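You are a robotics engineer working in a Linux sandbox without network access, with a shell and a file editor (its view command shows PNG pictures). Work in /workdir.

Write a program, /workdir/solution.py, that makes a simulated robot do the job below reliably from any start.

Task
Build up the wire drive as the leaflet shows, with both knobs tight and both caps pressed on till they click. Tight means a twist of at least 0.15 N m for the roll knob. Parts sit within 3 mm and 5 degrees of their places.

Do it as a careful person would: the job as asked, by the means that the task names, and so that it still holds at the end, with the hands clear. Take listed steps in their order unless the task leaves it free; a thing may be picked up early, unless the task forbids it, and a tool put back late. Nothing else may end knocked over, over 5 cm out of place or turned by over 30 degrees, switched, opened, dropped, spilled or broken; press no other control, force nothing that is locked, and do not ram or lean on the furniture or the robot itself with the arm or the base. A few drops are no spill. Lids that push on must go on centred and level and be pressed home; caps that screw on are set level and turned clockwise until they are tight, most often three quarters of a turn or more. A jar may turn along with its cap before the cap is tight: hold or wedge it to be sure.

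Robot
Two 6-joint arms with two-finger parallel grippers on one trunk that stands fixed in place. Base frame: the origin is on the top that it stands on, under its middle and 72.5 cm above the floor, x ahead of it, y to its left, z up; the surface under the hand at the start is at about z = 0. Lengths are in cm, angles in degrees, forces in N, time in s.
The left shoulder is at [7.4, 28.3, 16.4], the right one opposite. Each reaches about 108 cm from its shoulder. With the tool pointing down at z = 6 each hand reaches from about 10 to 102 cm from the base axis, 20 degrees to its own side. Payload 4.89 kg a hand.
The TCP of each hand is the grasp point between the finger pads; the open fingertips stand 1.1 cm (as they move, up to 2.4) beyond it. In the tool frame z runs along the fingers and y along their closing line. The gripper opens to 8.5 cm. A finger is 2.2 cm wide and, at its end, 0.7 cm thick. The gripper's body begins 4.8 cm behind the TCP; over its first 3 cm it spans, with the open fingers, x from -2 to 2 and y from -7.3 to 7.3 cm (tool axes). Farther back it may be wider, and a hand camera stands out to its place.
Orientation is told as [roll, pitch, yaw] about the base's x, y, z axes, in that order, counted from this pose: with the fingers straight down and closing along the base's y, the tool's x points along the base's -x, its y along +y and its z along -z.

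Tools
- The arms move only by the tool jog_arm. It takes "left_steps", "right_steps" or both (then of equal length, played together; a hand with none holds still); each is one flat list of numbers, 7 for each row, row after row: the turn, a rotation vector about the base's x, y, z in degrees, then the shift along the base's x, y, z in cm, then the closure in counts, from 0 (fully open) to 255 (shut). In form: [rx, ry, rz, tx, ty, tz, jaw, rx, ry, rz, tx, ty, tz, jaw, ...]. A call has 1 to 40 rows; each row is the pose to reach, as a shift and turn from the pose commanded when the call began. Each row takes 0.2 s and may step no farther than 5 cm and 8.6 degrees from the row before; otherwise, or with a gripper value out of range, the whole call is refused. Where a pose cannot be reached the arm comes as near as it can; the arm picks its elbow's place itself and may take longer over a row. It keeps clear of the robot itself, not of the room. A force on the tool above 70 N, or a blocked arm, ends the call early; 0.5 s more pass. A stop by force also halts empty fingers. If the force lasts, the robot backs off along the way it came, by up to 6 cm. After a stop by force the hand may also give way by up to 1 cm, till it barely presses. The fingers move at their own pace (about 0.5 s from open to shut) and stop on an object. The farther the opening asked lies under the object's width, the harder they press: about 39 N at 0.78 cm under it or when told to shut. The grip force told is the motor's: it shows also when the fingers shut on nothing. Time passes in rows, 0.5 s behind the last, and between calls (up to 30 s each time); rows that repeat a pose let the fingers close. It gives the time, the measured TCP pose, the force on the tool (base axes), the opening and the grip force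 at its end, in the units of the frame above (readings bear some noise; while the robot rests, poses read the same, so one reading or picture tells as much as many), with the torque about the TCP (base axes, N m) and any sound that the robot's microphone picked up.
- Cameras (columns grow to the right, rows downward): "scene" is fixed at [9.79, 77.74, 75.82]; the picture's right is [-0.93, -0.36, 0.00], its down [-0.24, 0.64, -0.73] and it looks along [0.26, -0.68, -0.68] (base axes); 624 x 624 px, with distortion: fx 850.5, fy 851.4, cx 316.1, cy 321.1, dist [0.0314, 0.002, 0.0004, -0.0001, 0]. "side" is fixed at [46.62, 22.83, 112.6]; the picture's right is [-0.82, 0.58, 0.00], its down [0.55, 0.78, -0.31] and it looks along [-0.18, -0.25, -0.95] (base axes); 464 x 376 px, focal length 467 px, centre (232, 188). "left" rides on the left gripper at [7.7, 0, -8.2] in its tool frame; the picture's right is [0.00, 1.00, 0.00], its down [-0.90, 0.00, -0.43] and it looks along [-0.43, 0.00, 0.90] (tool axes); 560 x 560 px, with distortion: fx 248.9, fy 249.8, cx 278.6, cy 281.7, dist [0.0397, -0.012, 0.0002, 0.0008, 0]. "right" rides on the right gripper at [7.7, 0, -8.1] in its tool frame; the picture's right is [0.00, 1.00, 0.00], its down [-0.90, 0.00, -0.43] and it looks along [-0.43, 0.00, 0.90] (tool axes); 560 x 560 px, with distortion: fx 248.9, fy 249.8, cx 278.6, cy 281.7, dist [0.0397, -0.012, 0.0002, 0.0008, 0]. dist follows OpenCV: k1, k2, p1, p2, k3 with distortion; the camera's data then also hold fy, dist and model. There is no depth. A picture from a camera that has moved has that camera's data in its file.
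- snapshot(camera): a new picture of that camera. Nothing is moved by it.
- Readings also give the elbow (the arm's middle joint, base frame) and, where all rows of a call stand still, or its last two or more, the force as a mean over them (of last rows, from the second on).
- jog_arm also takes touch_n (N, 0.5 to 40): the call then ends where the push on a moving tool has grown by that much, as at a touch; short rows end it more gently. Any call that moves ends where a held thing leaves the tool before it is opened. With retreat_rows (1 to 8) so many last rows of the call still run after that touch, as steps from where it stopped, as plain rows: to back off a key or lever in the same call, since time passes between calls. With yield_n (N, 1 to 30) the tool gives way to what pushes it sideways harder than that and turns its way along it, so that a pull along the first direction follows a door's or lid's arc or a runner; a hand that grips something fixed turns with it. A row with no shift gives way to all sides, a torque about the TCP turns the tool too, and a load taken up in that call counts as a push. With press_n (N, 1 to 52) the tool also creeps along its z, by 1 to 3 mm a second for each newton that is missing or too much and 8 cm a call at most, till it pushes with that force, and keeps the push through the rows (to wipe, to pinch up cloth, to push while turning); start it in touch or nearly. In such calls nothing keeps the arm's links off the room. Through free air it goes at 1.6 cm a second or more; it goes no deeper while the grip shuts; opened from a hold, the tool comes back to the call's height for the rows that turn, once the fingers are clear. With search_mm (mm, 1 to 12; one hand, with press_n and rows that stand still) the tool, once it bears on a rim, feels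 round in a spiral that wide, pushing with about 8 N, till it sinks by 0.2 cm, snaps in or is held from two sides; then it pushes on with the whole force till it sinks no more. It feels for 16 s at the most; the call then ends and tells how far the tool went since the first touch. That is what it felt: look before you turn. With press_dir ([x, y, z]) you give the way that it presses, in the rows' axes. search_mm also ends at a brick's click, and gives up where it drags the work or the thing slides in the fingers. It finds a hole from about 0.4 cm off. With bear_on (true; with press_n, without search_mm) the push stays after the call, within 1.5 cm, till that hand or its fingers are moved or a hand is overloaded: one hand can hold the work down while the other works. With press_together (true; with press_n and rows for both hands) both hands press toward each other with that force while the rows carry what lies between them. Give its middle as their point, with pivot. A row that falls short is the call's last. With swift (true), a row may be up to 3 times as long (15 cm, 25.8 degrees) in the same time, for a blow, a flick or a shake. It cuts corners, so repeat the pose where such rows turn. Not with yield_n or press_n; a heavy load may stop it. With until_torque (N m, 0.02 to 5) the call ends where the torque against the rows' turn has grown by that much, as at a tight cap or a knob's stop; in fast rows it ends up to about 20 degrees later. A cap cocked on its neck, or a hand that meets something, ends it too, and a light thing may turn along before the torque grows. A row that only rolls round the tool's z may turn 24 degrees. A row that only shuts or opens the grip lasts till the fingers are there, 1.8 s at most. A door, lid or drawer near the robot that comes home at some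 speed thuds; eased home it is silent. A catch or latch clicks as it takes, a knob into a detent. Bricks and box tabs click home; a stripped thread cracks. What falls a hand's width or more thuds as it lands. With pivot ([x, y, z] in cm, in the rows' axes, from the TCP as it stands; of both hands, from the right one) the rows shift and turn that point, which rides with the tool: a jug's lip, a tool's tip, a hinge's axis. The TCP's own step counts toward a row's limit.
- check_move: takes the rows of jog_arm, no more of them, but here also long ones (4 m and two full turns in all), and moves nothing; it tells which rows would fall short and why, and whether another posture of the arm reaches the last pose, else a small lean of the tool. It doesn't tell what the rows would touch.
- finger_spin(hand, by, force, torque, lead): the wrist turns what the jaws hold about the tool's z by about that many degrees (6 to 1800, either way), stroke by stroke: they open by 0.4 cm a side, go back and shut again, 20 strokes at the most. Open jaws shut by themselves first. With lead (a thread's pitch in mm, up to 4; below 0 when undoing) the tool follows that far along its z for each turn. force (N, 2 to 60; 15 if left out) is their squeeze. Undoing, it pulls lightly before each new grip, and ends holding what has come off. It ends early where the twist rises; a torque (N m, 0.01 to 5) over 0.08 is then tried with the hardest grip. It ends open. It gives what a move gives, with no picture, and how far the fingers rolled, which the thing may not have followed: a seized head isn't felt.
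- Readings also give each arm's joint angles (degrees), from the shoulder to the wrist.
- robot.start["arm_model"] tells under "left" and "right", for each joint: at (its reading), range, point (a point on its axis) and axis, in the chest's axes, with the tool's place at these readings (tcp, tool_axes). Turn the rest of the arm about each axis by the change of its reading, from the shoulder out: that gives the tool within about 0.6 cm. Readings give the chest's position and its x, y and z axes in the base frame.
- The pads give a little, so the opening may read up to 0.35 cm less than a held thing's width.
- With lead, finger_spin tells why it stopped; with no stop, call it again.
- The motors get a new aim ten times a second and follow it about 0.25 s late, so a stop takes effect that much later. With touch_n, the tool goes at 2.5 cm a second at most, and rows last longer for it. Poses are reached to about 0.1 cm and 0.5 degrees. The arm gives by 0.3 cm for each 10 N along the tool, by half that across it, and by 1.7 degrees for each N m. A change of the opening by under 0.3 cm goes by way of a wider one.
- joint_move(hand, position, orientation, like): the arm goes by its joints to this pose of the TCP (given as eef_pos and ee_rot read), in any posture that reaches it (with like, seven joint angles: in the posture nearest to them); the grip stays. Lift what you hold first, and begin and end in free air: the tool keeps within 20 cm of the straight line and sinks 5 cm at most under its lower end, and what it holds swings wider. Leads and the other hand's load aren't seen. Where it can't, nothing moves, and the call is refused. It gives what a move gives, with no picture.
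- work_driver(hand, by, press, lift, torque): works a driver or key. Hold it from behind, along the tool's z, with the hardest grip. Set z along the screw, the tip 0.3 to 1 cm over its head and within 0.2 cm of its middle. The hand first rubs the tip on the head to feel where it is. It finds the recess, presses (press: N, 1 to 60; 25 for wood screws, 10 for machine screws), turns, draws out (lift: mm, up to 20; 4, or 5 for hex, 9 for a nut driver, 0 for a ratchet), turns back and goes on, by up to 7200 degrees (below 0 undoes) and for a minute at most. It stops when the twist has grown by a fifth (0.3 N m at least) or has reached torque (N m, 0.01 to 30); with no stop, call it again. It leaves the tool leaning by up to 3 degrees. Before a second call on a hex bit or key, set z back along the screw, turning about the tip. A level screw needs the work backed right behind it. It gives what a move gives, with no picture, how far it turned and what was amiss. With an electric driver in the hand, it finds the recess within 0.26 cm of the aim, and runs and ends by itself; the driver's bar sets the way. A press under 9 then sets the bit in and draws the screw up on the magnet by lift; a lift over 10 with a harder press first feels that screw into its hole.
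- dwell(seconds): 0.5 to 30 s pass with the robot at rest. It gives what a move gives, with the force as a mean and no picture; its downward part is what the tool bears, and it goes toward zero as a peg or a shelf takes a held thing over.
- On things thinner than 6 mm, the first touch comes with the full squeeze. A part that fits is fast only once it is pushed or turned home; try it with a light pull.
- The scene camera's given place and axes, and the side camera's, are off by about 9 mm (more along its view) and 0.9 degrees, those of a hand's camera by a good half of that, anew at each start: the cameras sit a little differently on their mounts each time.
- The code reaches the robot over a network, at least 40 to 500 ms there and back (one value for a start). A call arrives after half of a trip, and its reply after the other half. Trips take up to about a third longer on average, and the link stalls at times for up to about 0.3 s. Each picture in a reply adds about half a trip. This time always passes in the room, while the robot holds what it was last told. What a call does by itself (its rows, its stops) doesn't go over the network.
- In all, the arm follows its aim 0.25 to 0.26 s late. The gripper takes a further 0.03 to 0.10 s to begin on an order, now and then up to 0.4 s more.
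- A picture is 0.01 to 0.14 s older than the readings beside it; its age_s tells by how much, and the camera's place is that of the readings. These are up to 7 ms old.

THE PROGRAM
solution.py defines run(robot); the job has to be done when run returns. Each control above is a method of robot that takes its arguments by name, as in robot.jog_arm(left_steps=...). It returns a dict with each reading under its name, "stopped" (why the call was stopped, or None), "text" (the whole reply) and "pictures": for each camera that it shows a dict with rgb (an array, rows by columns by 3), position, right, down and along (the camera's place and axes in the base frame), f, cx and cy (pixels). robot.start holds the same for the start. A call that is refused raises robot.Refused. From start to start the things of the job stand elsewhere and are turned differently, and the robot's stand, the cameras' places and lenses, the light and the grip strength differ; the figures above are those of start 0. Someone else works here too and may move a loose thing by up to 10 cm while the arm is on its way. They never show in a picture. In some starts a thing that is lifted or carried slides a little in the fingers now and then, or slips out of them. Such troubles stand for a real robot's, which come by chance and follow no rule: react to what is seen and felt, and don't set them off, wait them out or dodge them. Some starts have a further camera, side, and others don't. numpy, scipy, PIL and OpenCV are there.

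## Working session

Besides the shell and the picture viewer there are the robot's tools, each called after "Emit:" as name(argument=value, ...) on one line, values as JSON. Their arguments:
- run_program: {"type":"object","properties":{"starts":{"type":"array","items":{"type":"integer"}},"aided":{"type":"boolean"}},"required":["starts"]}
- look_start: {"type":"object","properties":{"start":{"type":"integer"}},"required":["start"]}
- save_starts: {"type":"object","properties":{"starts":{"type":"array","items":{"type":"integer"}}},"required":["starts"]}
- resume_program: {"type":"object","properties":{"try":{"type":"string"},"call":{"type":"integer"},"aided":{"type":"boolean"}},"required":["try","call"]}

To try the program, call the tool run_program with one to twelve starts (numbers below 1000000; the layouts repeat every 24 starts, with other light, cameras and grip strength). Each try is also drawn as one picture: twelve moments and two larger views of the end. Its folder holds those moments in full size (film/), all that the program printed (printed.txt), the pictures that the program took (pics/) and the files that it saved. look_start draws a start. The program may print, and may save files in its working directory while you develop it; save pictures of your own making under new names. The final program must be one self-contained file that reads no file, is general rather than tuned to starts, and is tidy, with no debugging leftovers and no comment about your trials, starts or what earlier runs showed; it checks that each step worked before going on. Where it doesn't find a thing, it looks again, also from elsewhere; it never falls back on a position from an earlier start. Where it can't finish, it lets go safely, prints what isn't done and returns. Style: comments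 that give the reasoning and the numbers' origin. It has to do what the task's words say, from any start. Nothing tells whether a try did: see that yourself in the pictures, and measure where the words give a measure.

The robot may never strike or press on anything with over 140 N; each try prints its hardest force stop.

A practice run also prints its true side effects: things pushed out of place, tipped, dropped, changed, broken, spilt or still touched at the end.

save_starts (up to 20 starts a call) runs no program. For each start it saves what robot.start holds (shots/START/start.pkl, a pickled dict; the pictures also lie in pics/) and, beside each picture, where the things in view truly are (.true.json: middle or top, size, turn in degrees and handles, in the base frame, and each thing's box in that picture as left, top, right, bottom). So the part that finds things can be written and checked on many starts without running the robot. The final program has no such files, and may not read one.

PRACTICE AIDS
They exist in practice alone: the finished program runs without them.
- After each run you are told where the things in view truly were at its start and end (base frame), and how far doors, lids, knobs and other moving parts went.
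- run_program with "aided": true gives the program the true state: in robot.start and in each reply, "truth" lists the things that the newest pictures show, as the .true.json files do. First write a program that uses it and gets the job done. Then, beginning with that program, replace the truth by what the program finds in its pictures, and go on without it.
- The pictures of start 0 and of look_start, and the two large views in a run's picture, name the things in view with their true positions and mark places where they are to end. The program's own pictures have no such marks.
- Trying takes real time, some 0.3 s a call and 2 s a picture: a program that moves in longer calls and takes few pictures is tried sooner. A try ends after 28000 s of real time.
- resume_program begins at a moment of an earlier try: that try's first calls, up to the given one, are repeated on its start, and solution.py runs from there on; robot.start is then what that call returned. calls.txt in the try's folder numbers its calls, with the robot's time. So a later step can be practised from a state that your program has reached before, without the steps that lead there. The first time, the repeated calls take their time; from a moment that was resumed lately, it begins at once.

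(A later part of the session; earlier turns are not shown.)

```bash
cd /workdir && cat src/p7_job.py
```

```text
# ---------------------------------------------------------------------------- the job

# Tool poses (x, y to the arm's own side, z, lean) from which the two cameras cover the bench.
OVERVIEW = [(42, 36, 32, 0), (28, 36, 30, 25), (24, 13, 30, 25), (42, 13, 32, 0)]
# Tool poses (x, y, z, yaw, lean) in the fixture's frame that show it, and the bench round it, from several sides.
CLOSE_UPS = [(0, 0, 17, -90, 0), (0, 0, 17, 0, 0), (0, 0, 17, 90, 0), (1, 0, 22, 0, 25)]


class Job:
    """What is known to stand where, and the steps that change it."""

    def __init__(self, robot):
        self.robot = robot
        self.arms = [Arm(robot, name) for name in ('left', 'right')]
        self.own_body = [(TRUNK, np.eye(4))] + [(ARM_FOOT, frame([*arm.base, 0])) for arm in self.arms]
        self.fixed = list(self.own_body)
        self.fixture = self.spots = None
        self.loose, self.seated = [], []
        self.held = None        # the grasp of what is in the hand
        self.hold = None        # and that part's pose in the tool frame
        self.spoiled = []       # (arm, tool pose) of grasps that were planned but did not work
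        self.failures = 0       # at the seat in hand
        # Pictures that show nothing of use can leave numpy or OpenCV with empty data; that too calls for a new look.
        self.troubles = Failed, robot.Refused, ValueError, cv2.error

    def obstacles(self, without=None):
        return self.fixed + [part.body for part in self.loose + self.seated if part is not without]

    def load(self):
        """Points on the held part, in the tool frame."""
        return Part(self.held.kind, self.hold).surface if self.held else np.zeros((0, 3))

    def missing(self):
        """The kinds of which fewer stand on the bench than are still to be put in."""
        return list(Counter(kind for kind, _ in SEATS[len(self.seated):]) - Counter(part.kind for part in self.loose))

    # ------------------------------------------------------------------------ getting about

    def way_to(self, arm, goal, lowest=TRAVEL_HEIGHT):
        return next(filter(arm.can_follow, islice(clear_ways(arm, goal, self.obstacles(), self.load(), lowest), 10)), None)

    def travel(self, arm, goal, lowest=TRAVEL_HEIGHT):
        way = self.way_to(arm, goal, lowest)
        if way is None:
            raise Failed(f'the {arm.name} arm has no clear way to {goal[:3, 3].round()}')
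        arm.move(way, settle=2)

    def park(self, arm):
        """High up and well to its own side, where it is out of the other arm's way."""
        goal = tool_pose(*arm.base + [36, 17 * arm.side], 36, 0)
        if difference(arm.aim, goal)[0] > 1:
            self.travel(arm, goal)

    def use(self, arm):
        for other in self.arms:
            if other is not arm:
                self.park(other)

    def reaches(self, arm, tool):
        """Whether the arm can come down to this pose from above, with 0.6 to spare toward its base."""
        self.use(arm)
        hover, inward = lifted(tool, HOVER), arm.base - tool[:2, 3]
        spare = frame([*0.6 * inward / np.linalg.norm(inward), 0])
        way = next(clear_ways(arm, hover, self.obstacles()), None)
        return way is not None and arm.can_follow(way + [spare @ hover, spare @ tool, tool])

    def first_in_reach(self, options):
        """The best of the (merit, arm, tool poses, result) options whose poses the arm can reach."""
        refused = list(self.spoiled)
        for _, arm, tools, result in sorted(options, key=lambda option: -option[0]):
            if not any(arm is other and np.all(np.less(difference(tool, pose), (2, 14)))
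                       for tool in tools for other, pose in refused):
                blocked = next((tool for tool in tools if not self.reaches(arm, tool)), None)
                if blocked is None:
                    return result
                refused.append((arm, blocked))
        return None

    # ------------------------------------------------------------------------ looking

    def look_from(self, arm, poses):
        """Yields a view from each of these poses that the arm can safely get to."""
        self.use(arm)
        arm.set_opening(OPEN)
        for pose in poses:
            room = min(hand_room(pose, OPEN, self.obstacles()), wrist_room(arm, pose, self.obstacles()))
            way = room > 1.5 and abs(twist_of(arm, pose)) < TWIST_LIMIT and self.way_to(arm, pose)
            if way:
                arm.move(way, settle=2)     # a picture is up to 0.14 s older than its pose
                yield arm.look()

    def survey(self):
        """Finds the fixture, its surroundings and the loose parts, and calibrates both cameras."""
        swivel, views = (0, 0, 35, -35)[self.failures % 4], []      # after failures, it looks from elsewhere
        for arm in self.arms:
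            own = list(self.look_from(arm, [tool_pose(x, y * arm.side, z, swivel, lean) for x, y, z, lean in OVERVIEW]))
            if not own:
                raise Failed(f'the {arm.name} arm has no clear way to look over the bench')
            arm.bench_hue = bench_hue(own)
            views += own
        fixture = find_fixture(views) if self.fixture is None else self.fixture
        if fixture is None:
            raise Failed('the fixture is not to be seen')
        self.map_surroundings(fixture, views)
        poses = [fixture @ tool_pose(x, y, z, yaw + swivel, lean) for x, y, z, yaw, lean in CLOSE_UPS]
        close_ups = [view for arm in self.arms[::-1] for view in self.look_from(arm, poses)]
        if self.fixture is None:
            fixture, support = calibrate(fixture, views + close_ups)
            if support < 0.5:       # a good fit has about 0.75
                raise Failed('the fixture does not fit its pictures')
            self.fixture = fixture
            self.map_surroundings(fixture, views)
        views += close_ups
        for view in views:
            view.hidden = 0.0
        self.spots = bare_spots(views)
        earlier, self.loose = self.loose, find_parts(views, self.fixed + [part.body for part in self.seated])
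        if earlier:
            self.loose = [part for part in self.loose if self.trusts(part, earlier)]
        for kind in self.missing():
            self.recover(self.hunt(kind, views, close_ups))

    def trusts(self, part, earlier):
        """From afar a fallen part can pass for a standing one, so newcomers like the last one handled are in doubt."""
        known = any(other.kind is part.kind and np.linalg.norm((other.pose - part.pose)[:3, 3]) < 0.7 for other in earlier)
        unlike = part.kind.colour != SEATS[len(self.seated)][0].colour
        return known or unlike or part.support > 0.7 and part.kind not in (GUIDE, KNOB, CAP)

    def map_surroundings(self, fixture, views):
        for view in views:
            view.hidden = body_mask(view, [(FIXTURE, fixture)])
        self.fixed = self.own_body + find_surroundings(views) + [(FIXTURE, fixture)]

    def confirm(self, part, view):
        """Corrects a part's place by a close look. Returns whether a grasp planned for it still holds."""
        view.hidden = body_mask(view, self.fixed)
        if len(outline(view, part.kind.shape, part.pose)) < 20:
            return True     # it is out of this camera's sight, so the fingers have to tell
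        seen = locate(part.kind, part.pose, [view])
        if seen.support < 0.45:
            self.loose.remove(part)
            self.loose += find_parts([view], self.obstacles())
            if part.kind in self.missing():
                raise Failed(f'a {part.kind.name} is not where it was')
            return False
        change = wrap(yaw_of(seen.pose) - yaw_of(part.pose), part.kind.symmetry or 1e-9)
        shift = np.linalg.norm(seen.pose[:3, 3] - part.pose[:3, 3])
        part.pose = upright(*seen.pose[:3, 3], yaw_of(part.pose) + change)
        part.close_looks += 1
        # Where close looks go on differing about the yaw, the look at the held part has the last word.
        return shift < 0.5 and (abs(change) < 8 or part.close_looks > 1)

    # ------------------------------------------------------------------------ getting a lost part back

    def hide_known(self, kind, views, fixture=FIXTURE):
        """Masks what could be taken for this kind: parts of its colour, and the others' axles and handles."""
        parts = [(part.kind.shape[part.kind.colour != kind.colour:], part.pose) for part in self.loose + self.seated]
        for view in views:
            view.hidden = body_mask(view, self.fixed[:-1] + [(fixture, self.fixture)] + parts)

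    def inspect(self, kind, spot):
        """Looks at a spot on the bench from all sides, as slantwise as may be, and searches there."""
        views = []
        for arm in sorted(self.arms, key=lambda arm: np.linalg.norm(arm.base - spot[:2])):
            for twist in range(-144, 145, 72) if len(views) < 3 else ():
                yaw = arm_heading(arm, tool_pose(*spot, 0)) + twist
                poses = [tool_pose(*spot, yaw, lean) @ frame([2.5, 0, -kind.radius - distance])
                         for lean in (-10, 20, 50) for distance in (6, 12)]
                poses = [pose for pose in poses if suits(arm, pose) and in_sight(pose, spot + UP, self.obstacles())]
                views += islice(self.look_from(arm, poses), 1)
        self.hide_known(kind, views)
        return search(kind, spot, views)

    def hunt(self, kind, views, close_ups):
        """The best match for a missing part, on the bench or else on the fixture's plate."""
        self.hide_known(kind, views)
        found = [Part(kind, np.eye(4), 0.0)]
        for spot in list(islice(odd_spots(kind, views, 0.6), 4)):
            found.append(self.inspect(kind, spot))
            if found[-1].support > 0.6:
                return found[-1]
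        self.hide_known(kind, close_ups, [prism for prism in FIXTURE if prism.foot >= PLATE_TOP and kind.colour == 'grey'])
        found += [search(kind, spot, close_ups) for spot in odd_spots(kind, close_ups, PLATE_TOP + 1.4)
                  if gap_between(spot[None], self.fixed[-1:]) < 2]
        return max(found, key=lambda part: part.support)

    def recover(self, part):
        """Makes a part that was found stand on the bench. One upside down takes two quarter turns."""
        kind, (next_kind, seat) = part.kind, SEATS[len(self.seated)]
        seat = self.fixture @ seat
        for _ in range(5):
            if part.support < 0.5:      # the fixture's own edges can lend a false match up to 0.45
                return
            turned = wrap(yaw_of(part.pose) - yaw_of(seat), kind.symmetry or 1e-9)
            shift, angle = difference(seat @ upright(0, 0, 0, yaw_of(part.pose) - yaw_of(seat) - turned), part.pose)
            if kind is next_kind and kind not in (KNOB, CAP) and shift < 0.3 and angle < 5:
                return self.seated.append(Part(kind, seat))
            if tilt_of(part.pose) < 12 and gap_between(part.surface, self.obstacles()) > 0.1 and part.lowest < 1:
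                return self.loose.append(Part(kind, upright(*part.pose[:2, 3], 0, yaw_of(part.pose)), part.support))
            part = self.inspect(kind, self.fetch(kind, [part]))

    # ------------------------------------------------------------------------ picking up

    def plan_direct(self, kind, seat):
        """An upright grasp that also leaves the hand room at the seat, with the hand's yaw there."""
        options, rooms = [], {}
        for part in self.loose:
            if part.kind is not kind:
                continue
            obstacles = self.obstacles(part)
            for grasp in grasps(self.arms, part, obstacles, [grip for grip in kind.grips if grip.exact], UPRIGHT):
                for extra in range(0, 360, kind.symmetry or 15):
                    goal = seat @ upright(0, 0, 0, extra) @ inverse(grasp.hold)
                    key = grasp.grip, (grasp.yaw + extra) % 360
                    if key not in rooms:
                        # At the seat the plate is always near; a little higher, the room to the sides shows.
                        rooms[key] = [hand_room(lifted(goal, z), grasp.grip.width + PLAY, obstacles) for z in (0, 0.4)]
                    if grasp.room > 0.3 and rooms[key][0] > 0.05 and suits(grasp.arm, goal):
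                        turning = abs(twist_of(grasp.arm, goal) - twist_of(grasp.arm, grasp.tool))
                        merit = grasp.merit + np.minimum(rooms[key], (0.4, 0.8)).sum() - 0.0005 * turning
                        options.append((merit, grasp.arm, [grasp.tool, goal], (grasp, yaw_of(goal))))
        return self.first_in_reach(options)

    def plan_fetch(self, parts, attitudes, room):
        """The best grasp of any of these parts that leaves the hand this much room."""
        options = [(rescue_merit(grasp) if part.fallen else grasp.merit, grasp.arm, [grasp.tool], grasp) for part in parts
                   for grasp in grasps(self.arms, part, self.obstacles(part), part.kind.grips, attitudes) if grasp.room > room]
        return self.first_in_reach(option for option in options if option[0] is not None)

    def plan_drag(self, parts):
        """The part, the arm, the tool's pose on the part's top, and the shift that takes the part most clear."""
        options = []
        for part in parts:
            obstacles, points = self.obstacles(part), part.surface
            top = points[points[:, 2] > points[:, 2].max() - 0.1].mean(0)
            shift = max((frame(turn('z', way) @ [3, 0, 0]) for way in range(0, 360, 15)), key=lambda shift: sum(
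                gap_between(apply(pose, points), obstacles) for pose in between(np.eye(4), shift, 0.5)))
            for arm, yaw, lean in product(self.arms, range(0, 360, 15), (0, 20, 45)):
                tool = tool_pose(*top, yaw, lean) @ frame([1.1 * bool(lean), 0, -tip_length(0)])
                if part.lowest < 1 and suits(arm, tool):
                    room = min(min(hand_room(pose, 0, obstacles), wrist_room(arm, pose, obstacles))
                               for pose in between(tool, shift @ tool, 1) + [tool])
                    if room > 0.4:
                        options.append((min(room, 1.5) - 0.02 * lean, arm, [tool, shift @ tool], (part, arm, tool, shift)))
        return self.first_in_reach(options)

    def fetch(self, kind, parts):
        """Brings one of these parts, standing or fallen, to a better place. Returns that spot, if it got so far."""
        standing = all(part in self.loose for part in parts)
        targets = parts if standing else [target for part in parts for target in stand_ins(part)]
        # A standing part is better dragged than taken with under 0.3 of room; a fallen one might roll away.
        grasp = self.plan_fetch(targets, LEANING, 0.35) or self.plan_fetch(targets, LEANING + CANTED, 0.3 * standing)
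        drag = None if grasp else self.plan_drag(parts)
        if drag:
            return self.drag(*drag)
        grasp = grasp or self.plan_fetch(targets, LEANING + CANTED, 0)
        if grasp is None:
            raise Failed(f'no {kind.name} is to be seen within reach')
        return self.set_down() if self.pick(grasp) else None

    def drag(self, part, arm, tool, shift):
        """Draws a part out of its corner under the shut fingertips, whose pads grip it better than the bench does."""
        self.spoiled.append((arm, tool))        # should it stay where it is, another way is tried next
        self.use(arm)
        arm.set_opening(0)
        self.travel(arm, lifted(tool, HOVER))
        found = arm.follow([lifted(tool, -0.6)], stride=0.3, settle=1, touch_n=4) and arm.measured[2, 3] < tool[2, 3] + 0.4
        if found:
            arm.follow([shift @ arm.aim], stride=0.3, press_n=6, press_dir=[0, 0, -1])
        arm.move([lifted(arm.aim, HOVER)], stride=1.5)
        if not found:
            self.loose = [other for other in self.loose if other is not part]
            raise Failed(f'the fingertips did not come down on the {part.kind.name}')
        part.pose = shift @ part.pose
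        return np.r_[part.surface[:, :2].mean(0), 1.0]

    def pick(self, grasp):
        """Takes the part up. Returns False if a close look shows that the grasp needs a new plan."""
        arm, grip, part = grasp.arm, grasp.grip, grasp.part
        self.use(arm)
        arm.set_opening(grip.width + np.clip(2 * grasp.room, PLAY, 1.4))
        try:
            self.travel(arm, grasp.hover)
            if not part.fallen and not self.confirm(part, arm.look()):
                return False
            self.loose = [other for other in self.loose if other is not part]
            self.close_on(grasp)
        except Failed:
            self.spoiled.append((arm, grasp.tool))
            raise
        self.held, self.hold = grasp, inverse(arm.measured) @ grasp.canted
        # The fingers have drawn the part to their middle, and squared it if it has flat sides.
        if len(grip.yaws) == 2:
            self.hold[:3, :3] = grasp.hold[:3, :3]
        self.hold[1, 3] = grasp.hold[1, 3]
        if part.fallen:
            self.hold = self.hold @ inverse(part.pose) @ part.fallen.pose
        arm.move(self.way_up(arm), stride=1.5, touch_n=20)
        return True

    def close_on(self, grasp):
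        arm, grip = grasp.arm, grasp.grip
        arm.move([grasp.hover])
        stopped = arm.follow([grasp.tool], stride=0.5, settle=1, touch_n=6)
        if not stopped:
            # A move may end up to 0.2 low, and the fingertips, which swing forward as they close, would strike the bench.
            low = grasp.tool[2, 3] - arm.measured[2, 3]
            if low > 0.07:
                arm.follow([lifted(arm.aim, low)], settle=1)
            arm.grip(0)
        if stopped or not (grip.width - 0.35 if grip.exact else 0.4) < arm.gap < grip.width + 0.25:
            why = 'they touched something on the way down' if stopped else f'they shut to {arm.gap} cm'
            arm.grip(grip.width + PLAY)
            arm.move([grasp.hover], stride=1.5)
            raise Failed(f'the fingers did not get hold of the {grasp.kind.name}: {why}')

    def way_up(self, arm):
        """Straight up, unless the part lies on the bench under something: then it is first drawn out sideways."""
        obstacles, load, start = self.obstacles(), self.load(), lifted(arm.aim, 0.2)
        if arm.aim[2, 3] < PLATE_TOP and gap_between(apply(start, load), obstacles) < 0.3:
            points = np.vstack([hand_points(round(arm.gap, 1)), load])
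            start = max((frame(turn('z', way) @ [1.2, 0, 0]) @ start for way in range(0, 360, 15)),
                        key=lambda pose: gap_between(apply(pose, points), obstacles))
        return [lifted(arm.aim, 0.2), start, frame(self.held.canted[:3, 2] * HOVER) @ start]

    def let_go(self, arm):
        arm.grip(self.held.grip.width + PLAY)
        self.held = None

    def set_down(self):
        """Puts the held part, as upright as the hand can lean, on a bare spot. Returns the spot."""
        arm, kind, obstacles, load = self.held.arm, self.held.kind, self.obstacles(), self.load()
        spots = np.c_[self.spots, np.zeros(len(self.spots))]
        room = gaps(spots, obstacles) - kind.radius
        stretch = np.linalg.norm(self.spots - arm.base, axis=1)
        rating = (np.minimum(room, 7) - 0.05 * np.linalg.norm(spots - arm.aim[:3, 3], axis=1)
                  - 10 * ((stretch < 32) | (stretch > 55) | (arm.side * spots[:, 1] < 0) | (spots[:, 0] < 18)))
        options = []
        for k, yaw in product(np.argsort(-rating)[:24:3], range(0, 360, 30)):
            tool = tool_pose(0, 0, 0, yaw, np.clip(upright_lean(self.hold), *LEAN_RANGE))
            points = apply(tool, load)
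            tool = frame(spots[k] - [*points[:, :2].mean(0), points[:, 2].min()]) @ tool
            # The wrist keeps off the uprights at the wall, too.
            if suits(arm, tool) and wrist_room(arm, tool, obstacles) > 4.5 and gap_between(apply(tool, load), obstacles) > 0.5:
                merit = min(hand_room(tool, arm.gap + PLAY, obstacles), 2) + 0.3 * rating[k]
                options.append((merit - 0.003 * abs(twist_of(arm, tool) - arm.twist), arm, [tool], tool))
        tool = self.first_in_reach(options)
        if tool is None:
            raise Failed(f'there is no room to set the {kind.name} down')
        self.travel(arm, lifted(tool, HOVER), lowest=8)
        arm.follow([lifted(tool, -0.5)], stride=0.3, settle=1, touch_n=5)
        pose, spot = arm.measured @ self.hold, apply(arm.measured, load).mean(0)
        if not self.held.part.fallen:       # how a fallen part comes to rest remains to be seen
            self.loose.append(Part(kind, upright(*pose[:2, 3], 0, yaw_of(pose))))
        self.let_go(arm)
        arm.move([lifted(arm.aim, HOVER)], stride=1.5)
        return np.r_[spot[:2], 1.0]

    # ------------------------------------------------------------------------ putting in

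    def check_hold(self, arm):
        """Looks at the held part. One that has not slid is found within 0.14 cm and 3 degrees."""
        kind, view = self.held.kind, arm.look()
        if kind is DRIVE_ROLL:      # it may have rolled a little as the pads closed, and its shaft leaves it 5 degrees of play
            self.hold = inverse(view.tool) @ squared(view.tool @ self.hold, [view])
        spread, fits = (0.2, 0.03, 0.2, 0, 6, 2 * (kind is GUARD)), []
        # A long slide is only found from a shifted start; to win, that has to fit clearly better.
        # A guide shows just three parallel edges between the fingers, which do not tell its distance.
        for x, z in [(0, 0), (0.5, 0), (-0.5, 0), (1.1, 0), (-1.1, 0)] + [(0, 0.5)] * (kind is not GUIDE):
            start = view.tool @ frame([x, 0, z]) @ self.hold
            pose, support = fit(kind.shape, start, [view], spread, (4, 3, 2, 1.5), axes=view.tool[:3, :3])
            fits.append((support - 0.15 * (1 + self.failures) * bool(x or z), inverse(view.tool) @ pose))
        support, hold = max(fits, key=lambda entry: entry[0])
        shift, angle = difference(self.hold, hold)
        if support < 0.3 or shift > 0.2 or angle > 4.5:
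            self.hold = hold
            raise Failed(f'the {kind.name} has slid in the fingers')

    def insert(self, seat, yaw):
        arm, kind = self.held.arm, self.held.kind
        above = kind.lead_in + 1.6      # the thin studs stand 1.1 over the shafts
        self.travel(arm, lifted(seating(kind, seat, self.hold, yaw), above))
        self.check_hold(arm)
        goal = seating(kind, seat, self.hold, yaw)
        if kind is DRIVE_ROLL:
            arm.move([lifted(goal, above)], settle=1)
        self.lower(arm, goal)
        if kind is KNOB:
            self.screw_on(arm, goal)
        self.let_go(arm)
        self.seated.append(Part(kind, seat))
        arm.move([lifted(arm.aim, 1), drawn_back(arm.aim, TRAVEL_HEIGHT - 2)], stride=1.5, settle=2)
        # The twist and the click have vouched for knobs and caps. A gleam may spoil the first look at the others.
        if kind not in (KNOB, CAP) and not shows_at(self.seated[-1], [arm.look()]):
            poses = [arm.aim @ upright(0, 0, -3, swivel) for swivel in (70, -70, 140, -140)]
            if not any(shows_at(self.seated[-1], [view]) for view in self.look_from(arm, poses)):
                self.seated.pop()
                raise Failed(f'the {kind.name} is not seen on its seat')

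    def lower(self, arm, goal):
        """Brings the held part down onto its seat: a knob onto its thread, a cap till it clicks."""
        kind = self.held.kind

        def height():
            return arm.measured[2, 3] - goal[2, 3]

        def home():
            if arm.gap < self.held.grip.width - 0.5:
                raise Failed(f'the {kind.name} has left the fingers')
            if kind is CAP:
                return 'snap' in arm.reply['text']
            return height() < (0.8 if kind is KNOB else 0.2) and np.hypot(*(arm.measured - goal)[:2, 3]) < 0.4

        for _ in range(3):
            # 0.3 past the seat the arm pushes with 10 N, by its given stiffness.
            arm.follow([lifted(goal, -0.3)], stride=0.15, settle=1, touch_n=10)
            if not home() and height() > kind.lead_in - 0.3:    # it bears on a rim
                arm.play([arm.aim] * 3, press_n=12, search_mm=3)
            if not home() and height() < kind.lead_in - 0.3:    # it is in, but binds; at 27 N it would slide in the fingers
                arm.play([arm.aim] * 6, press_n=22 if kind is CAP else 14)
            if home():
                return
            if arm.follow([lifted(arm.aim, kind.lead_in + 0.4 - height())], stride=0.3, touch_n=15):
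                break
            arm.move([lifted(goal, kind.lead_in + 0.4)])
        raise Failed(f'the {kind.name} does not go home')

    def screw_on(self, arm, goal):
        """The thread is 0.6 long at a pitch of 1 mm: some 2150 degrees, of which a call turns about 1000.

        On its seat the knob's twist grows by 0.01 N m a degree, so 0.25 lies 10 degrees past tight.
        A weak grip may slip short of that; it is then asked for less, but always for over 0.15.
        """
        turned = 0
        for torque in (0.25, 0.25, 0.25, 0.21, 0.18, 0.17):
            turned += arm.spin(1440, force=20, torque=torque, lead=1.0)
            height = arm.measured[2, 3] - goal[2, 3]
            if 'rose to the torque' in arm.reply['text']:
                if turned > 1500 or height < 0.3:
                    return
                break
            if height < -0.1:       # slipping fingers follow the lead farther down than the knob goes
                arm.move([lifted(arm.aim, -height)])
        # It is cocked or has not taken: it comes off again, so that it can be set on afresh.
        for _ in range(3):
            arm.spin(-1440, force=20, torque=0.5, lead=-1.0)
            if arm.reply['stopped']:
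                break
        raise Failed('the roll knob did not get tight on its seat')

    # ------------------------------------------------------------------------ the whole

    def install(self, kind, seat):
        """Seats a part of this kind; one that cannot be held rightly where it stands is first moved."""
        for _ in range(6):
            plan = self.plan_direct(kind, seat)
            if plan is None:
                self.fetch(kind, [part for part in self.loose if part.kind is kind])
            elif self.pick(plan[0]):
                return self.insert(seat, plan[1])
        raise Failed(f'no {kind.name} could be taken up')

    def free_hand(self):
        """After a failure: whatever is still held goes back on the bench."""
        if self.held:
            arm = self.held.arm
            arm.grip(0)
            # It may still be on a shaft, so it is drawn straight up; if it sticks, it is left there.
            if arm.gap < 0.4 or arm.follow([lifted(arm.aim, HOVER)], stride=0.4, touch_n=15):
                self.let_go(arm)
                arm.move([lifted(arm.aim, HOVER)], stride=1.5)
            else:
                self.set_down()

    def build(self):
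        known = False
        while len(self.seated) < len(SEATS) and self.failures < 10:
            try:
                if known:
                    kind, seat = SEATS[len(self.seated)]
                    self.install(kind, self.fixture @ seat)
                    self.failures, self.spoiled = 0, []
                else:
                    self.free_hand()
                    if self.failures != 1 or self.missing():    # a first mishap that lost nothing needs no new look
                        self.survey()
                    known = True
            except self.troubles as why:
                print(f'Trouble: {why}.')
                self.failures, known = self.failures + 1, False

    def withdraw(self):
        """Leaves the hands empty and clear of the work, whatever has gone before."""
        for step in (self.free_hand, self.put_down_here, lambda: self.park(self.arms[0]), lambda: self.park(self.arms[1])):
            try:
                step()
            except self.troubles as why:
                print(f'Trouble: {why}.')

    def put_down_here(self):
        """The last resort for a part that is still held: straight down till it touches."""
        if self.held:
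            arm = self.held.arm
            arm.follow([lifted(arm.aim, -arm.aim[2, 3])], stride=0.5, touch_n=5)
            self.let_go(arm)
            arm.move([lifted(arm.aim, HOVER)], stride=1.5)


def run(robot):
    job = Job(robot)
    job.build()
    job.withdraw()
    left = [kind.name for kind, _ in SEATS[len(job.seated):]]
    print('Not done, still to be put in: ' + ', '.join(left) if left else 'The wire drive is built up.')
```

```bash
cd /workdir && cat src/p1_core.py src/p2_shapes.py
```

```text
"""Builds up the wire drive with two arms, guided by the two hand cameras.

Lengths are in cm and angles in degrees, in the robot's base frame (the bench top is z = 0).
"""
from collections import Counter
from dataclasses import dataclass, replace
from functools import lru_cache
from itertools import islice, product

import cv2
import numpy as np
from scipy.spatial.transform import Rotation

UP = np.array([0.0, 0.0, 1.0])


class Failed(Exception):
    """A step did not work; the message says what was seen or felt."""


# ---------------------------------------------------------------------------- frames

def turn(axis, degrees):
    return Rotation.from_euler(axis, degrees, degrees=True).as_matrix()


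def wrap(angle, period=360.0):
    return (angle + period / 2) % period - period / 2


def frame(position, rotation=np.eye(3)):
    pose = np.eye(4)
    pose[:3, :3], pose[:3, 3] = rotation, position
    return pose


def upright(x, y, z, yaw):
    return frame([x, y, z], turn('z', yaw))


def lifted(pose, height):
    return frame(height * UP) @ pose


def apply(pose, points):
    return np.asarray(points, float) @ pose[:3, :3].T + pose[:3, 3]


def inverse(pose):
    return frame(-pose[:3, :3].T @ pose[:3, 3], pose[:3, :3].T)


def nudge(step):
    """A small motion from six numbers: the shift, then a rotation vector in radians."""
    return frame(step[:3], Rotation.from_rotvec(step[3:6]).as_matrix())


def yaw_of(pose):
    return np.degrees(np.arctan2(-pose[0, 1], pose[1, 1]))


def tilt_of(pose):
    return np.degrees(np.arccos(np.clip(pose[2, 2], -1, 1)))


def difference(first, second):
    """How far two poses lie apart, in cm and in degrees."""
    change = inverse(first) @ second
    return np.linalg.norm(change[:3, 3]), np.degrees(Rotation.from_matrix(change[:3, :3]).magnitude())


FINGERS_DOWN = np.diag([-1.0, 1.0, -1.0])


def tool_pose(x, y, z, yaw, lean=0.0):
    """The fingers close along the yaw's y; lean tips them toward the camera's side."""
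    return frame([x, y, z], turn('z', yaw) @ turn('y', lean) @ FINGERS_DOWN)


# ---------------------------------------------------------------------------- pictures

# The hand camera in the tool frame, from the robot's description: it looks 25.6 degrees inward.
CAMERA_MOUNT = frame([7.7, 0.0, -8.2], turn('y', -25.57) @ turn('z', 90))


class View:
    """A hand camera's picture, placed by the tool's measured pose and the hand's mount."""

    def __init__(self, picture, arm):
        self.arm, self.tool, self.gap = arm, arm.measured.copy(), arm.gap
        self.rgb = np.asarray(picture['rgb'], np.float32)
        self.size = self.rgb.shape[0]
        # The given centre counts from the picture's corner, array indices from a pixel's middle.
        self.focal = np.array([picture['f'], picture.get('fy', picture['f'])])
        self.centre = np.array([picture['cx'], picture['cy']]) - 0.5
        self.dist = np.array(picture.get('dist', np.zeros(5)), float)
        self.layers = {}
        self.hidden = 0.0       # a mask of known things that stand before what is looked for

    def layer(self, maker):
        """An image derived from this picture, made once."""
        if maker not in self.layers:
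            self.layers[maker] = maker(self)
        return self.layers[maker]

    @property
    def pose(self):
        return self.tool @ self.arm.mount

    @property
    def eye(self):
        return self.pose[:3, 3]

    def project(self, points, pose=None):
        local = apply(inverse(self.pose if pose is None else pose), points)
        depth = np.maximum(local[..., 2], 0.1)
        x, y = local[..., 0] / depth, local[..., 1] / depth
        k1, k2, p1, p2 = self.dist[:4]
        r2 = np.minimum(x * x + y * y, 3.0)     # the lens model only holds inside the picture
        gain = 1 + k1 * r2 + k2 * r2 * r2
        return np.stack([x * gain + 2 * p1 * x * y + p2 * (r2 + 2 * x * x),
                         y * gain + 2 * p2 * x * y + p1 * (r2 + 2 * y * y)], -1) * self.focal + self.centre

    def on_level(self, pixels, z):
        """Where the rays of these pixels meet the height z."""
        matrix = np.array([[self.focal[0], 0, self.centre[0]], [0, self.focal[1], self.centre[1]], [0, 0, 1]])
        flat = cv2.undistortPoints(np.asarray(pixels, float).reshape(-1, 1, 2), matrix, self.dist)[:, 0]
        rays = np.c_[flat, np.ones(len(flat))] @ self.pose[:3, :3].T
        return self.eye + rays * ((z - self.eye[2]) / np.minimum(rays[:, 2], -1e-3))[:, None]


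def sample(image, pixels, mode=cv2.INTER_LINEAR):
    """The image's values at an array of (column, row) pairs; zero outside."""
    pixels = np.asarray(pixels, np.float32)
    grid = pixels.reshape(-1, pixels.shape[-2], 2)
    return cv2.remap(image, grid, None, mode).reshape(pixels.shape[:-1] + image.shape[2:])


# ---------------------------------------------------------------------------- arms

OPEN = 8.5


def tip_length(gap):
    """How far the fingertips stand beyond the TCP: the fingers swing forward as they close."""
    return np.interp(gap, [1.8, 2.5, 3.5, 4.5, 5.8, 7.2, 8.5], [2.41, 2.38, 2.3, 2.18, 1.93, 1.55, 1.08])


def blend(start, end, share):
    spin = Rotation.from_matrix(end[:3, :3] @ start[:3, :3].T).as_rotvec()
    return frame(start[:3, 3] + share * (end - start)[:3, 3], Rotation.from_rotvec(share * spin).as_matrix() @ start[:3, :3])


def between(start, end, stride):
    """Poses from start (left out) to end, at most stride cm and 8 degrees apart."""
    count = int(np.ceil(max(np.divide(difference(start, end), (stride, 8)).max(), 1)))
    return [blend(start, end, k / count) for k in range(1, count + 1)]


class Arm:
    """One arm with its gripper and camera. `aim` is the commanded pose, which rows count from."""

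    def __init__(self, robot, name):
        self.robot, self.name = robot, name
        self.side = 1 if name == 'left' else -1
        self.base = np.array(robot.start['arm_model'][name]['point'][0][:2])
        self.mount = CAMERA_MOUNT.copy()
        self.jaw = 0.0
        self.read(robot.start)
        self.aim = self.measured.copy()

    def read(self, reply):
        self.reply = reply
        attitude = Rotation.from_euler('xyz', reply[self.name + '_ee_rot'], degrees=True).as_matrix()
        self.measured = frame(reply[self.name + '_eef_pos'], attitude @ FINGERS_DOWN)
        self.gap = reply[self.name + '_finger_gap']
        self.twist = self.side * reply[self.name + '_joint angles'][-1]    # the right arm's readings are mirrored
        return reply

    def look(self):
        return View(self.robot.snapshot(camera=self.name)['pictures'][self.name], self)

    def rows(self, poses):
        flat, last = [], np.zeros(3)
        for pose in poses:
            spin = Rotation.from_matrix(pose[:3, :3] @ self.aim[:3, :3].T).as_rotvec(degrees=True)
            # Past half a turn, the same attitude is told the long way round, so that the rows run on.
            other = spin * (1 - 360 / max(np.linalg.norm(spin), 1e-6))
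            last = min(spin, other, key=lambda option: np.linalg.norm(option - last))
            flat += [*last, *(pose[:3, 3] - self.aim[:3, 3]), self.jaw]
        return [float(value) for value in flat]

    def can_follow(self, way):
        """Asks the robot whether these poses are in reach and clear of its own body."""
        return 'fall short' not in self.robot.check_move(**{self.name + '_steps': self.rows(way)})['text']

    def set_opening(self, gap):
        """The opening that the next rows ask for; it falls by 0.0336 cm a count."""
        self.jaw = float(np.clip((8.52 - gap) / 0.0336, 0, 255))

    def play(self, poses, **options):
        """One call of jog_arm. Returns why it ended early, or None."""
        reply = self.read(self.robot.jog_arm(**{self.name + '_steps': self.rows(poses)}, **options))
        stopped = reply['stopped'] or ('out of reach' if 'out of reach' in reply['text'] else None)
        if stopped and 'touch_n' in options:        # the aim stays on the rows' line, as far along as the tool got
            self.aim = min(between(self.aim, poses[-1], 0.02), key=lambda pose: np.linalg.norm((pose - self.measured)[:3, 3]))
        else:
            self.aim = self.measured.copy() if stopped or 'press_n' in options else poses[-1]
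        return stopped

    def follow(self, way, stride=3.5, settle=0, **options):
        """Goes through the poses in short rows, and holds the last for `settle` rows more."""
        poses = [self.aim]
        for pose in way:
            if not np.allclose(pose, poses[-1], atol=0.01) or len(poses) == 1 and pose is way[-1]:
                poses += between(poses[-1], pose, stride)
        poses = poses[1:] + poses[-1:] * settle
        for first in range(0, len(poses), 40):
            stopped = self.play(poses[first:first + 40], **options)
            if stopped:
                return stopped
        return None

    def move(self, way, **options):
        """Follows a way through free air; to be stopped on it is a failure."""
        start, stopped = self.aim, self.follow(way, **options)
        if stopped == 'out of reach':       # the way back is the one sure way on from there
            passed = np.argmin([difference(pose, self.measured)[0] for pose in way])
            self.follow(way[:passed][::-1] + [start])
        if stopped:
            raise Failed(f'the {self.name} arm did not get through: {stopped}')
        # Each move misses by some 0.07 at random, so only a share of the miss is put down to the aim.
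        self.aim = blend(self.aim, self.measured, 0.3)

    def spin(self, by, **options):
        """Turns what the fingers hold, stroke by stroke. Returns how far they rolled."""
        reply = self.read(self.robot.finger_spin(hand=self.name, by=by, **options))
        self.aim = self.measured.copy()
        return reply['fingers rolled']

    def grip(self, gap):
        """Sets the fingers where the hand is; a gap of 0 is the hardest grip."""
        self.set_opening(gap)
        self.play([self.aim] * 2)


# ---------------------------------------------------------------------------- shapes

@dataclass
class Prism:
    """An upright cylinder (half is its radius) or block (half is a pair) in its owner's frame.

    `shows` tells which of its edges the fit relies on: 'all', only the 'sides' (pins, whose tips
    are chamfered), only the 'rim' (a hole, which takes up no room) or 'none'.
    """
    x: float
    y: float
    half: object
    foot: float
    top: float
    shows: str = 'all'
    bevel: float = 0.03

    @property
    def round(self):
        return np.isscalar(self.half)

    def distance(self, points, endless=False):
        """Signed distance of points from it; if endless, all that lies under it counts as inside."""
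        flat = np.abs(points[..., :2] - [self.x, self.y])
        if self.round:
            across = np.hypot(flat[..., 0], flat[..., 1]) - self.half
        else:
            across = outside(flat[..., 0] - self.half[0], flat[..., 1] - self.half[1])
        height = points[..., 2] - self.top
        return outside(across, height if endless else np.maximum(height, self.foot - points[..., 2]))

    def contour(self, spacing):
        """Points round its cross-section, about its own middle, with their outward normals."""
        if self.round:
            angles = np.linspace(0, 2 * np.pi, int(np.clip(2 * np.pi * self.half / spacing, 16, 48)), endpoint=False)
            normals = np.c_[np.cos(angles), np.sin(angles), 0 * angles]
            return self.half * normals, normals
        half, points, normals = np.array([*self.half, 0.0]), [], []
        for normal in np.array([[1.0, 0, 0], [0, 1, 0], [-1, 0, 0], [0, -1, 0]]):
            along = np.cross(UP, normal)
            length = abs(along @ half) - 0.15       # corners are blurred in a picture
            count = int(np.clip(2 * length / spacing, 6, 36))
            points.append(normal * half + np.linspace(-length, length, count)[:, None] * along)
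            normals.append(np.tile(normal, (count, 1)))
        return np.vstack(points), np.vstack(normals)

    def surface(self):
        """Points round its foot and its top."""
        return np.vstack([self.contour(1.0)[0] + [self.x, self.y, z] for z in (self.foot, self.top)])

    def edges(self, eye):
        """Rows of (point, direction, outward) for the edges that this eye sees.

        Outward points away from the body on its outline, and is zero on edges inside the outline.
        """
        middle = np.array([self.x, self.y, 0.0])
        eye = eye - middle
        points, normals = self.contour(0.22)
        along = np.cross(UP, normals)
        facing = np.sum((eye - points) * normals, 1) > 0
        found = [np.zeros((0, 3, 3))]

        def grazed(core, direction, side):
            """On a rounded edge the outline lies where the line of sight grazes it."""
            out = np.cross(direction, eye - core)
            out *= (np.sign(np.sum(out * side, 1)) / np.linalg.norm(out, axis=1))[:, None]
            found.append(np.stack([middle + core + self.bevel * out, direction, out], 1))

        for z, way in ((self.top, 1), (self.foot, -1)):
            end_shows, ends = way * (eye[2] - z) > 0, np.stack([middle + points + z * UP, along, 0 * along], 1)
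            if self.shows == 'rim' and end_shows:
                return ends
            if self.shows == 'all':
                core, last = points - self.bevel * (normals + way * UP) + z * UP, facing != end_shows
                grazed(core[last], along[last], normals[last] + way * UP)
                if end_shows and self.bevel < 0.1:      # only a sharp edge shows between end and side
                    found.append(ends[facing])
        # Upright outlines stand where the side turns away, if the eye looks slantwise enough.
        if self.shows != 'rim' and np.hypot(*eye[:2]) * (self.top - self.foot) > 0.4 * abs(eye[2] - self.top):
            heights = np.linspace(0.25, 0.75, 6)[:, None] * (self.top - self.foot) + self.foot
            for k in np.flatnonzero(facing != np.roll(facing, 1)):
                side = normals[k] + normals[k - 1]
                corner = side[:2] / (np.linalg.norm(side) if self.round else 1) * (np.array(self.half) - self.bevel)
                grazed(np.r_[corner, 0] + heights * UP, np.tile(UP, (6, 1)), side)
        return np.concatenate(found)


def outside(a, b):
    """Signed distance from the corner where both a and b are below zero."""
    return np.hypot(np.maximum(a, 0), np.maximum(b, 0)) + np.minimum(np.maximum(a, b), 0)


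def distance_to(shape, pose, points, endless=False):
    local = apply(inverse(pose), points)
    return np.min([prism.distance(local, endless) for prism in shape if prism.shows != 'rim'], 0)


def screened(points, eye, shape):
    """Which points have this shape between them and the eye."""
    rays = eye - points
    rays /= np.linalg.norm(rays, axis=-1, keepdims=True)
    steps = np.r_[np.arange(0.3, 3, 0.25), np.arange(3, 14, 0.5)]
    return distance_to(shape, np.eye(4), points[:, None] + steps[:, None] * rays[:, None]).min(1) < 0.05


# All sizes were measured by fitting these shapes to hand-camera pictures from many sides.
# The fixture's frame: under the plate's middle, x toward the motor, y along the wire.
PLATE_TOP = 6.0
FIXTURE = [Prism(0, 0, (6.68, 10.45), 4.8, PLATE_TOP, bevel=0.16),     # plate
           Prism(0, 0, (7.62, 10.89), 0, 0.9, bevel=0.1),              # blue base
           Prism(0, 0, (5.5, 8.5), 0.9, 4.8, 'none'),                  # gear housing
           Prism(8.9, 0, (3.4, 1.9), 1.0, 4.8, 'none'),                # motor
           Prism(5.03, 0, 0.59, PLATE_TOP, 10.6, 'sides')]             # the guard's rest
for _y in (1, -1):
    FIXTURE += [Prism(-5.27, 9.4 * _y, 0.59, PLATE_TOP, 10.6, 'sides'),    # post
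                Prism(-5.27, 9.4 * _y, 0.3, 10.6, 11.6, 'none'),           # its pin
                Prism(-2.8, 3.7 * _y, (0.5, 0.5), PLATE_TOP, 7.9),         # square shaft
                Prism(-2.8, 3.7 * _y, 0.3, 7.9, 9.0, 'none'),              # its stud
                Prism(2.58, 5.85 * _y, 0.29, PLATE_TOP, 7.2, 'sides'),     # the arm's stop pin
                Prism(3.99, 7.53 * _y, 0.29, PLATE_TOP, 7.6, 'sides')]     # the arm's pivot pin
FIXTURE += [Prism(-0.8, _y, (0.95, 1.35), PLATE_TOP, 6.5, 'none') for _y in (-8, 0, 8)]    # pockets

# The robot's own trunk in the base frame: foot, bracket and the lower part of the pole.
TRUNK = [Prism(0, 0, 4.6, 0, 4.5, 'none'), Prism(0, 0, 3.5, 4.5, 8.5, 'none'),
         Prism(-1.5, 0, (8.5, 2.3), 8.3, 10.0, 'none'), Prism(-1, 0, 2.5, 10, 20, 'none')]
ARM_FOOT = [Prism(0, 0, 7.6, 0, 2.5, 'none'), Prism(0, 0, 6.0, 2.5, 22, 'none')]


@dataclass(eq=False)
class Grip:
    """A way to hold a part, in the part's frame."""
    width: float
    tips: float             # height of the fingertips over its foot
    yaws: tuple = tuple(range(0, 360, 15))      # of the hand; a round thing takes any
    along: float = 0.0      # place along its x
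    exact: bool = True      # if not, it only serves to bring the part to a better place


@dataclass(eq=False)
class Kind:
    """A kind of part, standing on its foot, and how it is held."""
    name: str
    colour: str
    shape: list
    symmetry: float     # it looks the same after this turn; 0 if it is round
    grips: list
    lead_in: float      # how far over its seat the close fit begins

    @property
    def height(self):
        return max(prism.top for prism in self.shape)

    @property
    def reversible(self):
        """Whether its outline is the same end for end."""
        return all(prism.shows == 'rim' for prism in self.shape[1:])

    @property
    def radius(self):
        """Of a ball round its body."""
        return np.hypot(np.linalg.norm(self.shape[0].half), self.shape[0].top / 2)


# The fingertips stay clear of what surrounds each seat: the pockets' walls (0.5 high) for a
# guide, the guides' tops for a knob while it is spun, the pressure roll for a cap. A pressure arm
# is held midway between its two holes, or fetched by its axle.
GUIDE = Kind('wire guide', 'yellow', [Prism(0, 0, (0.98, 0.58), 0, 2.4, bevel=0.05)], 180,
             [Grip(1.2, 0.9, (0, 180)), Grip(2.0, 0.9, (90, 270)), Grip(2.3, 0.6, exact=False)], 0.5)
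SPACER = Kind('roll spacer', 'grey', [Prism(0, 0, 1.28, 0, 0.8), Prism(0, 0, 0.75, 0, 0.8, 'rim')], 0,
              [Grip(2.6, 0.18)], 1.9)
LEVER = Kind('pressure arm', 'red',
             [Prism(0, 0, (3.39, 0.89), 0, 0.8), Prism(-2.5, 0, 0.39, 0.8, 3.0, bevel=0.1),
              Prism(2.5, 0, 0.33, 0, 0.8, 'rim'), Prism(0.3, 0, 0.33, 0, 0.8, 'rim')], 360,
             [Grip(1.8, 0.18, (0, 180), 1.4), Grip(0.8, 1.2, along=-2.5, exact=False)], 1.6)
DRIVE_ROLL = Kind('drive roll', 'grey', [Prism(0, 0, 1.96, 0, 1.2), Prism(0, 0, (0.52, 0.52), 0, 1.2, 'rim')], 90,
                  [Grip(4.0, 0.25)], 1.1)
PRESSURE_ROLL = Kind('pressure roll', 'grey', [Prism(0, 0, 1.48, 0, 1.2), Prism(0, 0, 0.45, 0, 1.2, 'rim')], 0,
                     [Grip(3.0, 0.25)], 2.2)
KNOB = Kind('roll knob', 'yellow',
            [Prism(0, 0, 1.19, 0.44, 1.6), Prism(0, 0, 0.82, 0, 0.44, bevel=0.1), Prism(0, 0, 0.33, 0, 1.6, 'rim')], 0,
            [Grip(2.4, 0.55)], 1.0)
CAP = Kind('axle cap', 'blue', [Prism(0, 0, 0.88, 0, 1.4, bevel=0.2)], 0, [Grip(1.8, 0.4)], 1.0)
GUARD = Kind('drive guard', 'yellow',
             [Prism(0, 0, (10.3, 6.0), 0, 0.36), Prism(0, 0, 1.17, 0.36, 2.8, bevel=0.15),
              Prism(9.4, -5.11, 0.34, 0, 0.36, 'rim'), Prism(-9.4, -5.11, 0.34, 0, 0.36, 'rim')], 360,
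             [Grip(2.4, 1.0)], 1.0)
KINDS = [GUIDE, SPACER, LEVER, DRIVE_ROLL, PRESSURE_ROLL, KNOB, CAP, GUARD]

# The leaflet's steps 2 to 9 in their order: each part's seat in the fixture's frame.
SEATS = [(GUIDE, upright(-0.8, y, 6.0, 90)) for y in (0, -8, 8)] + [
    (kind, upright(x, y * side, z, yaw * side))
    for kind, x, y, z, yaw in [(SPACER, -2.8, 3.7, 6.0, 0), (LEVER, 2.385, 5.615, 6.0, 50),
                               (DRIVE_ROLL, -2.8, 3.7, 6.8, 0), (PRESSURE_ROLL, 0.78, 3.7, 6.8, 0),
                               (KNOB, -2.8, 3.7, 8.0, 0), (CAP, 0.78, 3.7, 8.0, 0)]
    for side in (-1, 1)] + [(GUARD, upright(-0.16, 0, 10.6, -90))]


def finger_profile(gap):
    """Rows of (tool z, half width in x, inner y, outer y) from a fingertip back to the palm.

    Read off pictures of the gripper: a finger thickens from 0.7 at its tip to 3 at its link.
    """
    tip, inner = tip_length(gap), gap / 2
    return np.array([[tip, 1.1, inner, inner + 0.7], [tip - 1.5, 1.1, inner, inner + 1.3],
                     [tip - 3.75, 1.35, inner, inner + 2.0], [tip - 5.0, 1.95, inner, inner + 3.0],
                     [-5.5, 2.0, 0.0, min(inner + 5.4, 7.3)], [-7.8, 2.0, 0.0, 7.3]])


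def silhouette(view, solids, margin):
    """The pixels that these convex bodies (each given by its corners) cover, with a margin."""
    mask = np.zeros((view.size, view.size), np.uint8)
    for corners in solids:
        corners = corners[apply(inverse(view.pose), corners)[:, 2] > 1]
        if len(corners):
            cv2.fillConvexPoly(mask, cv2.convexHull(view.project(corners).round().astype(np.int32)), 1)
    return cv2.dilate(mask, np.ones((2 * margin + 1,) * 2, np.uint8)).astype(np.float32)


def finger_mask(view):
    profile = finger_profile(view.gap)
    return silhouette(view, [apply(view.tool, [(x, side * y, z) for z, half, *ys in pair for x in (half, -half) for y in ys])
                             for side in (1, -1) for pair in zip(profile, profile[1:])], 3)


def body_mask(view, bodies):
    return silhouette(view, [np.maximum(apply(pose, prism.surface()), [-np.inf, -np.inf, 0])
                             for shape, pose in bodies for prism in shape], 2)
```

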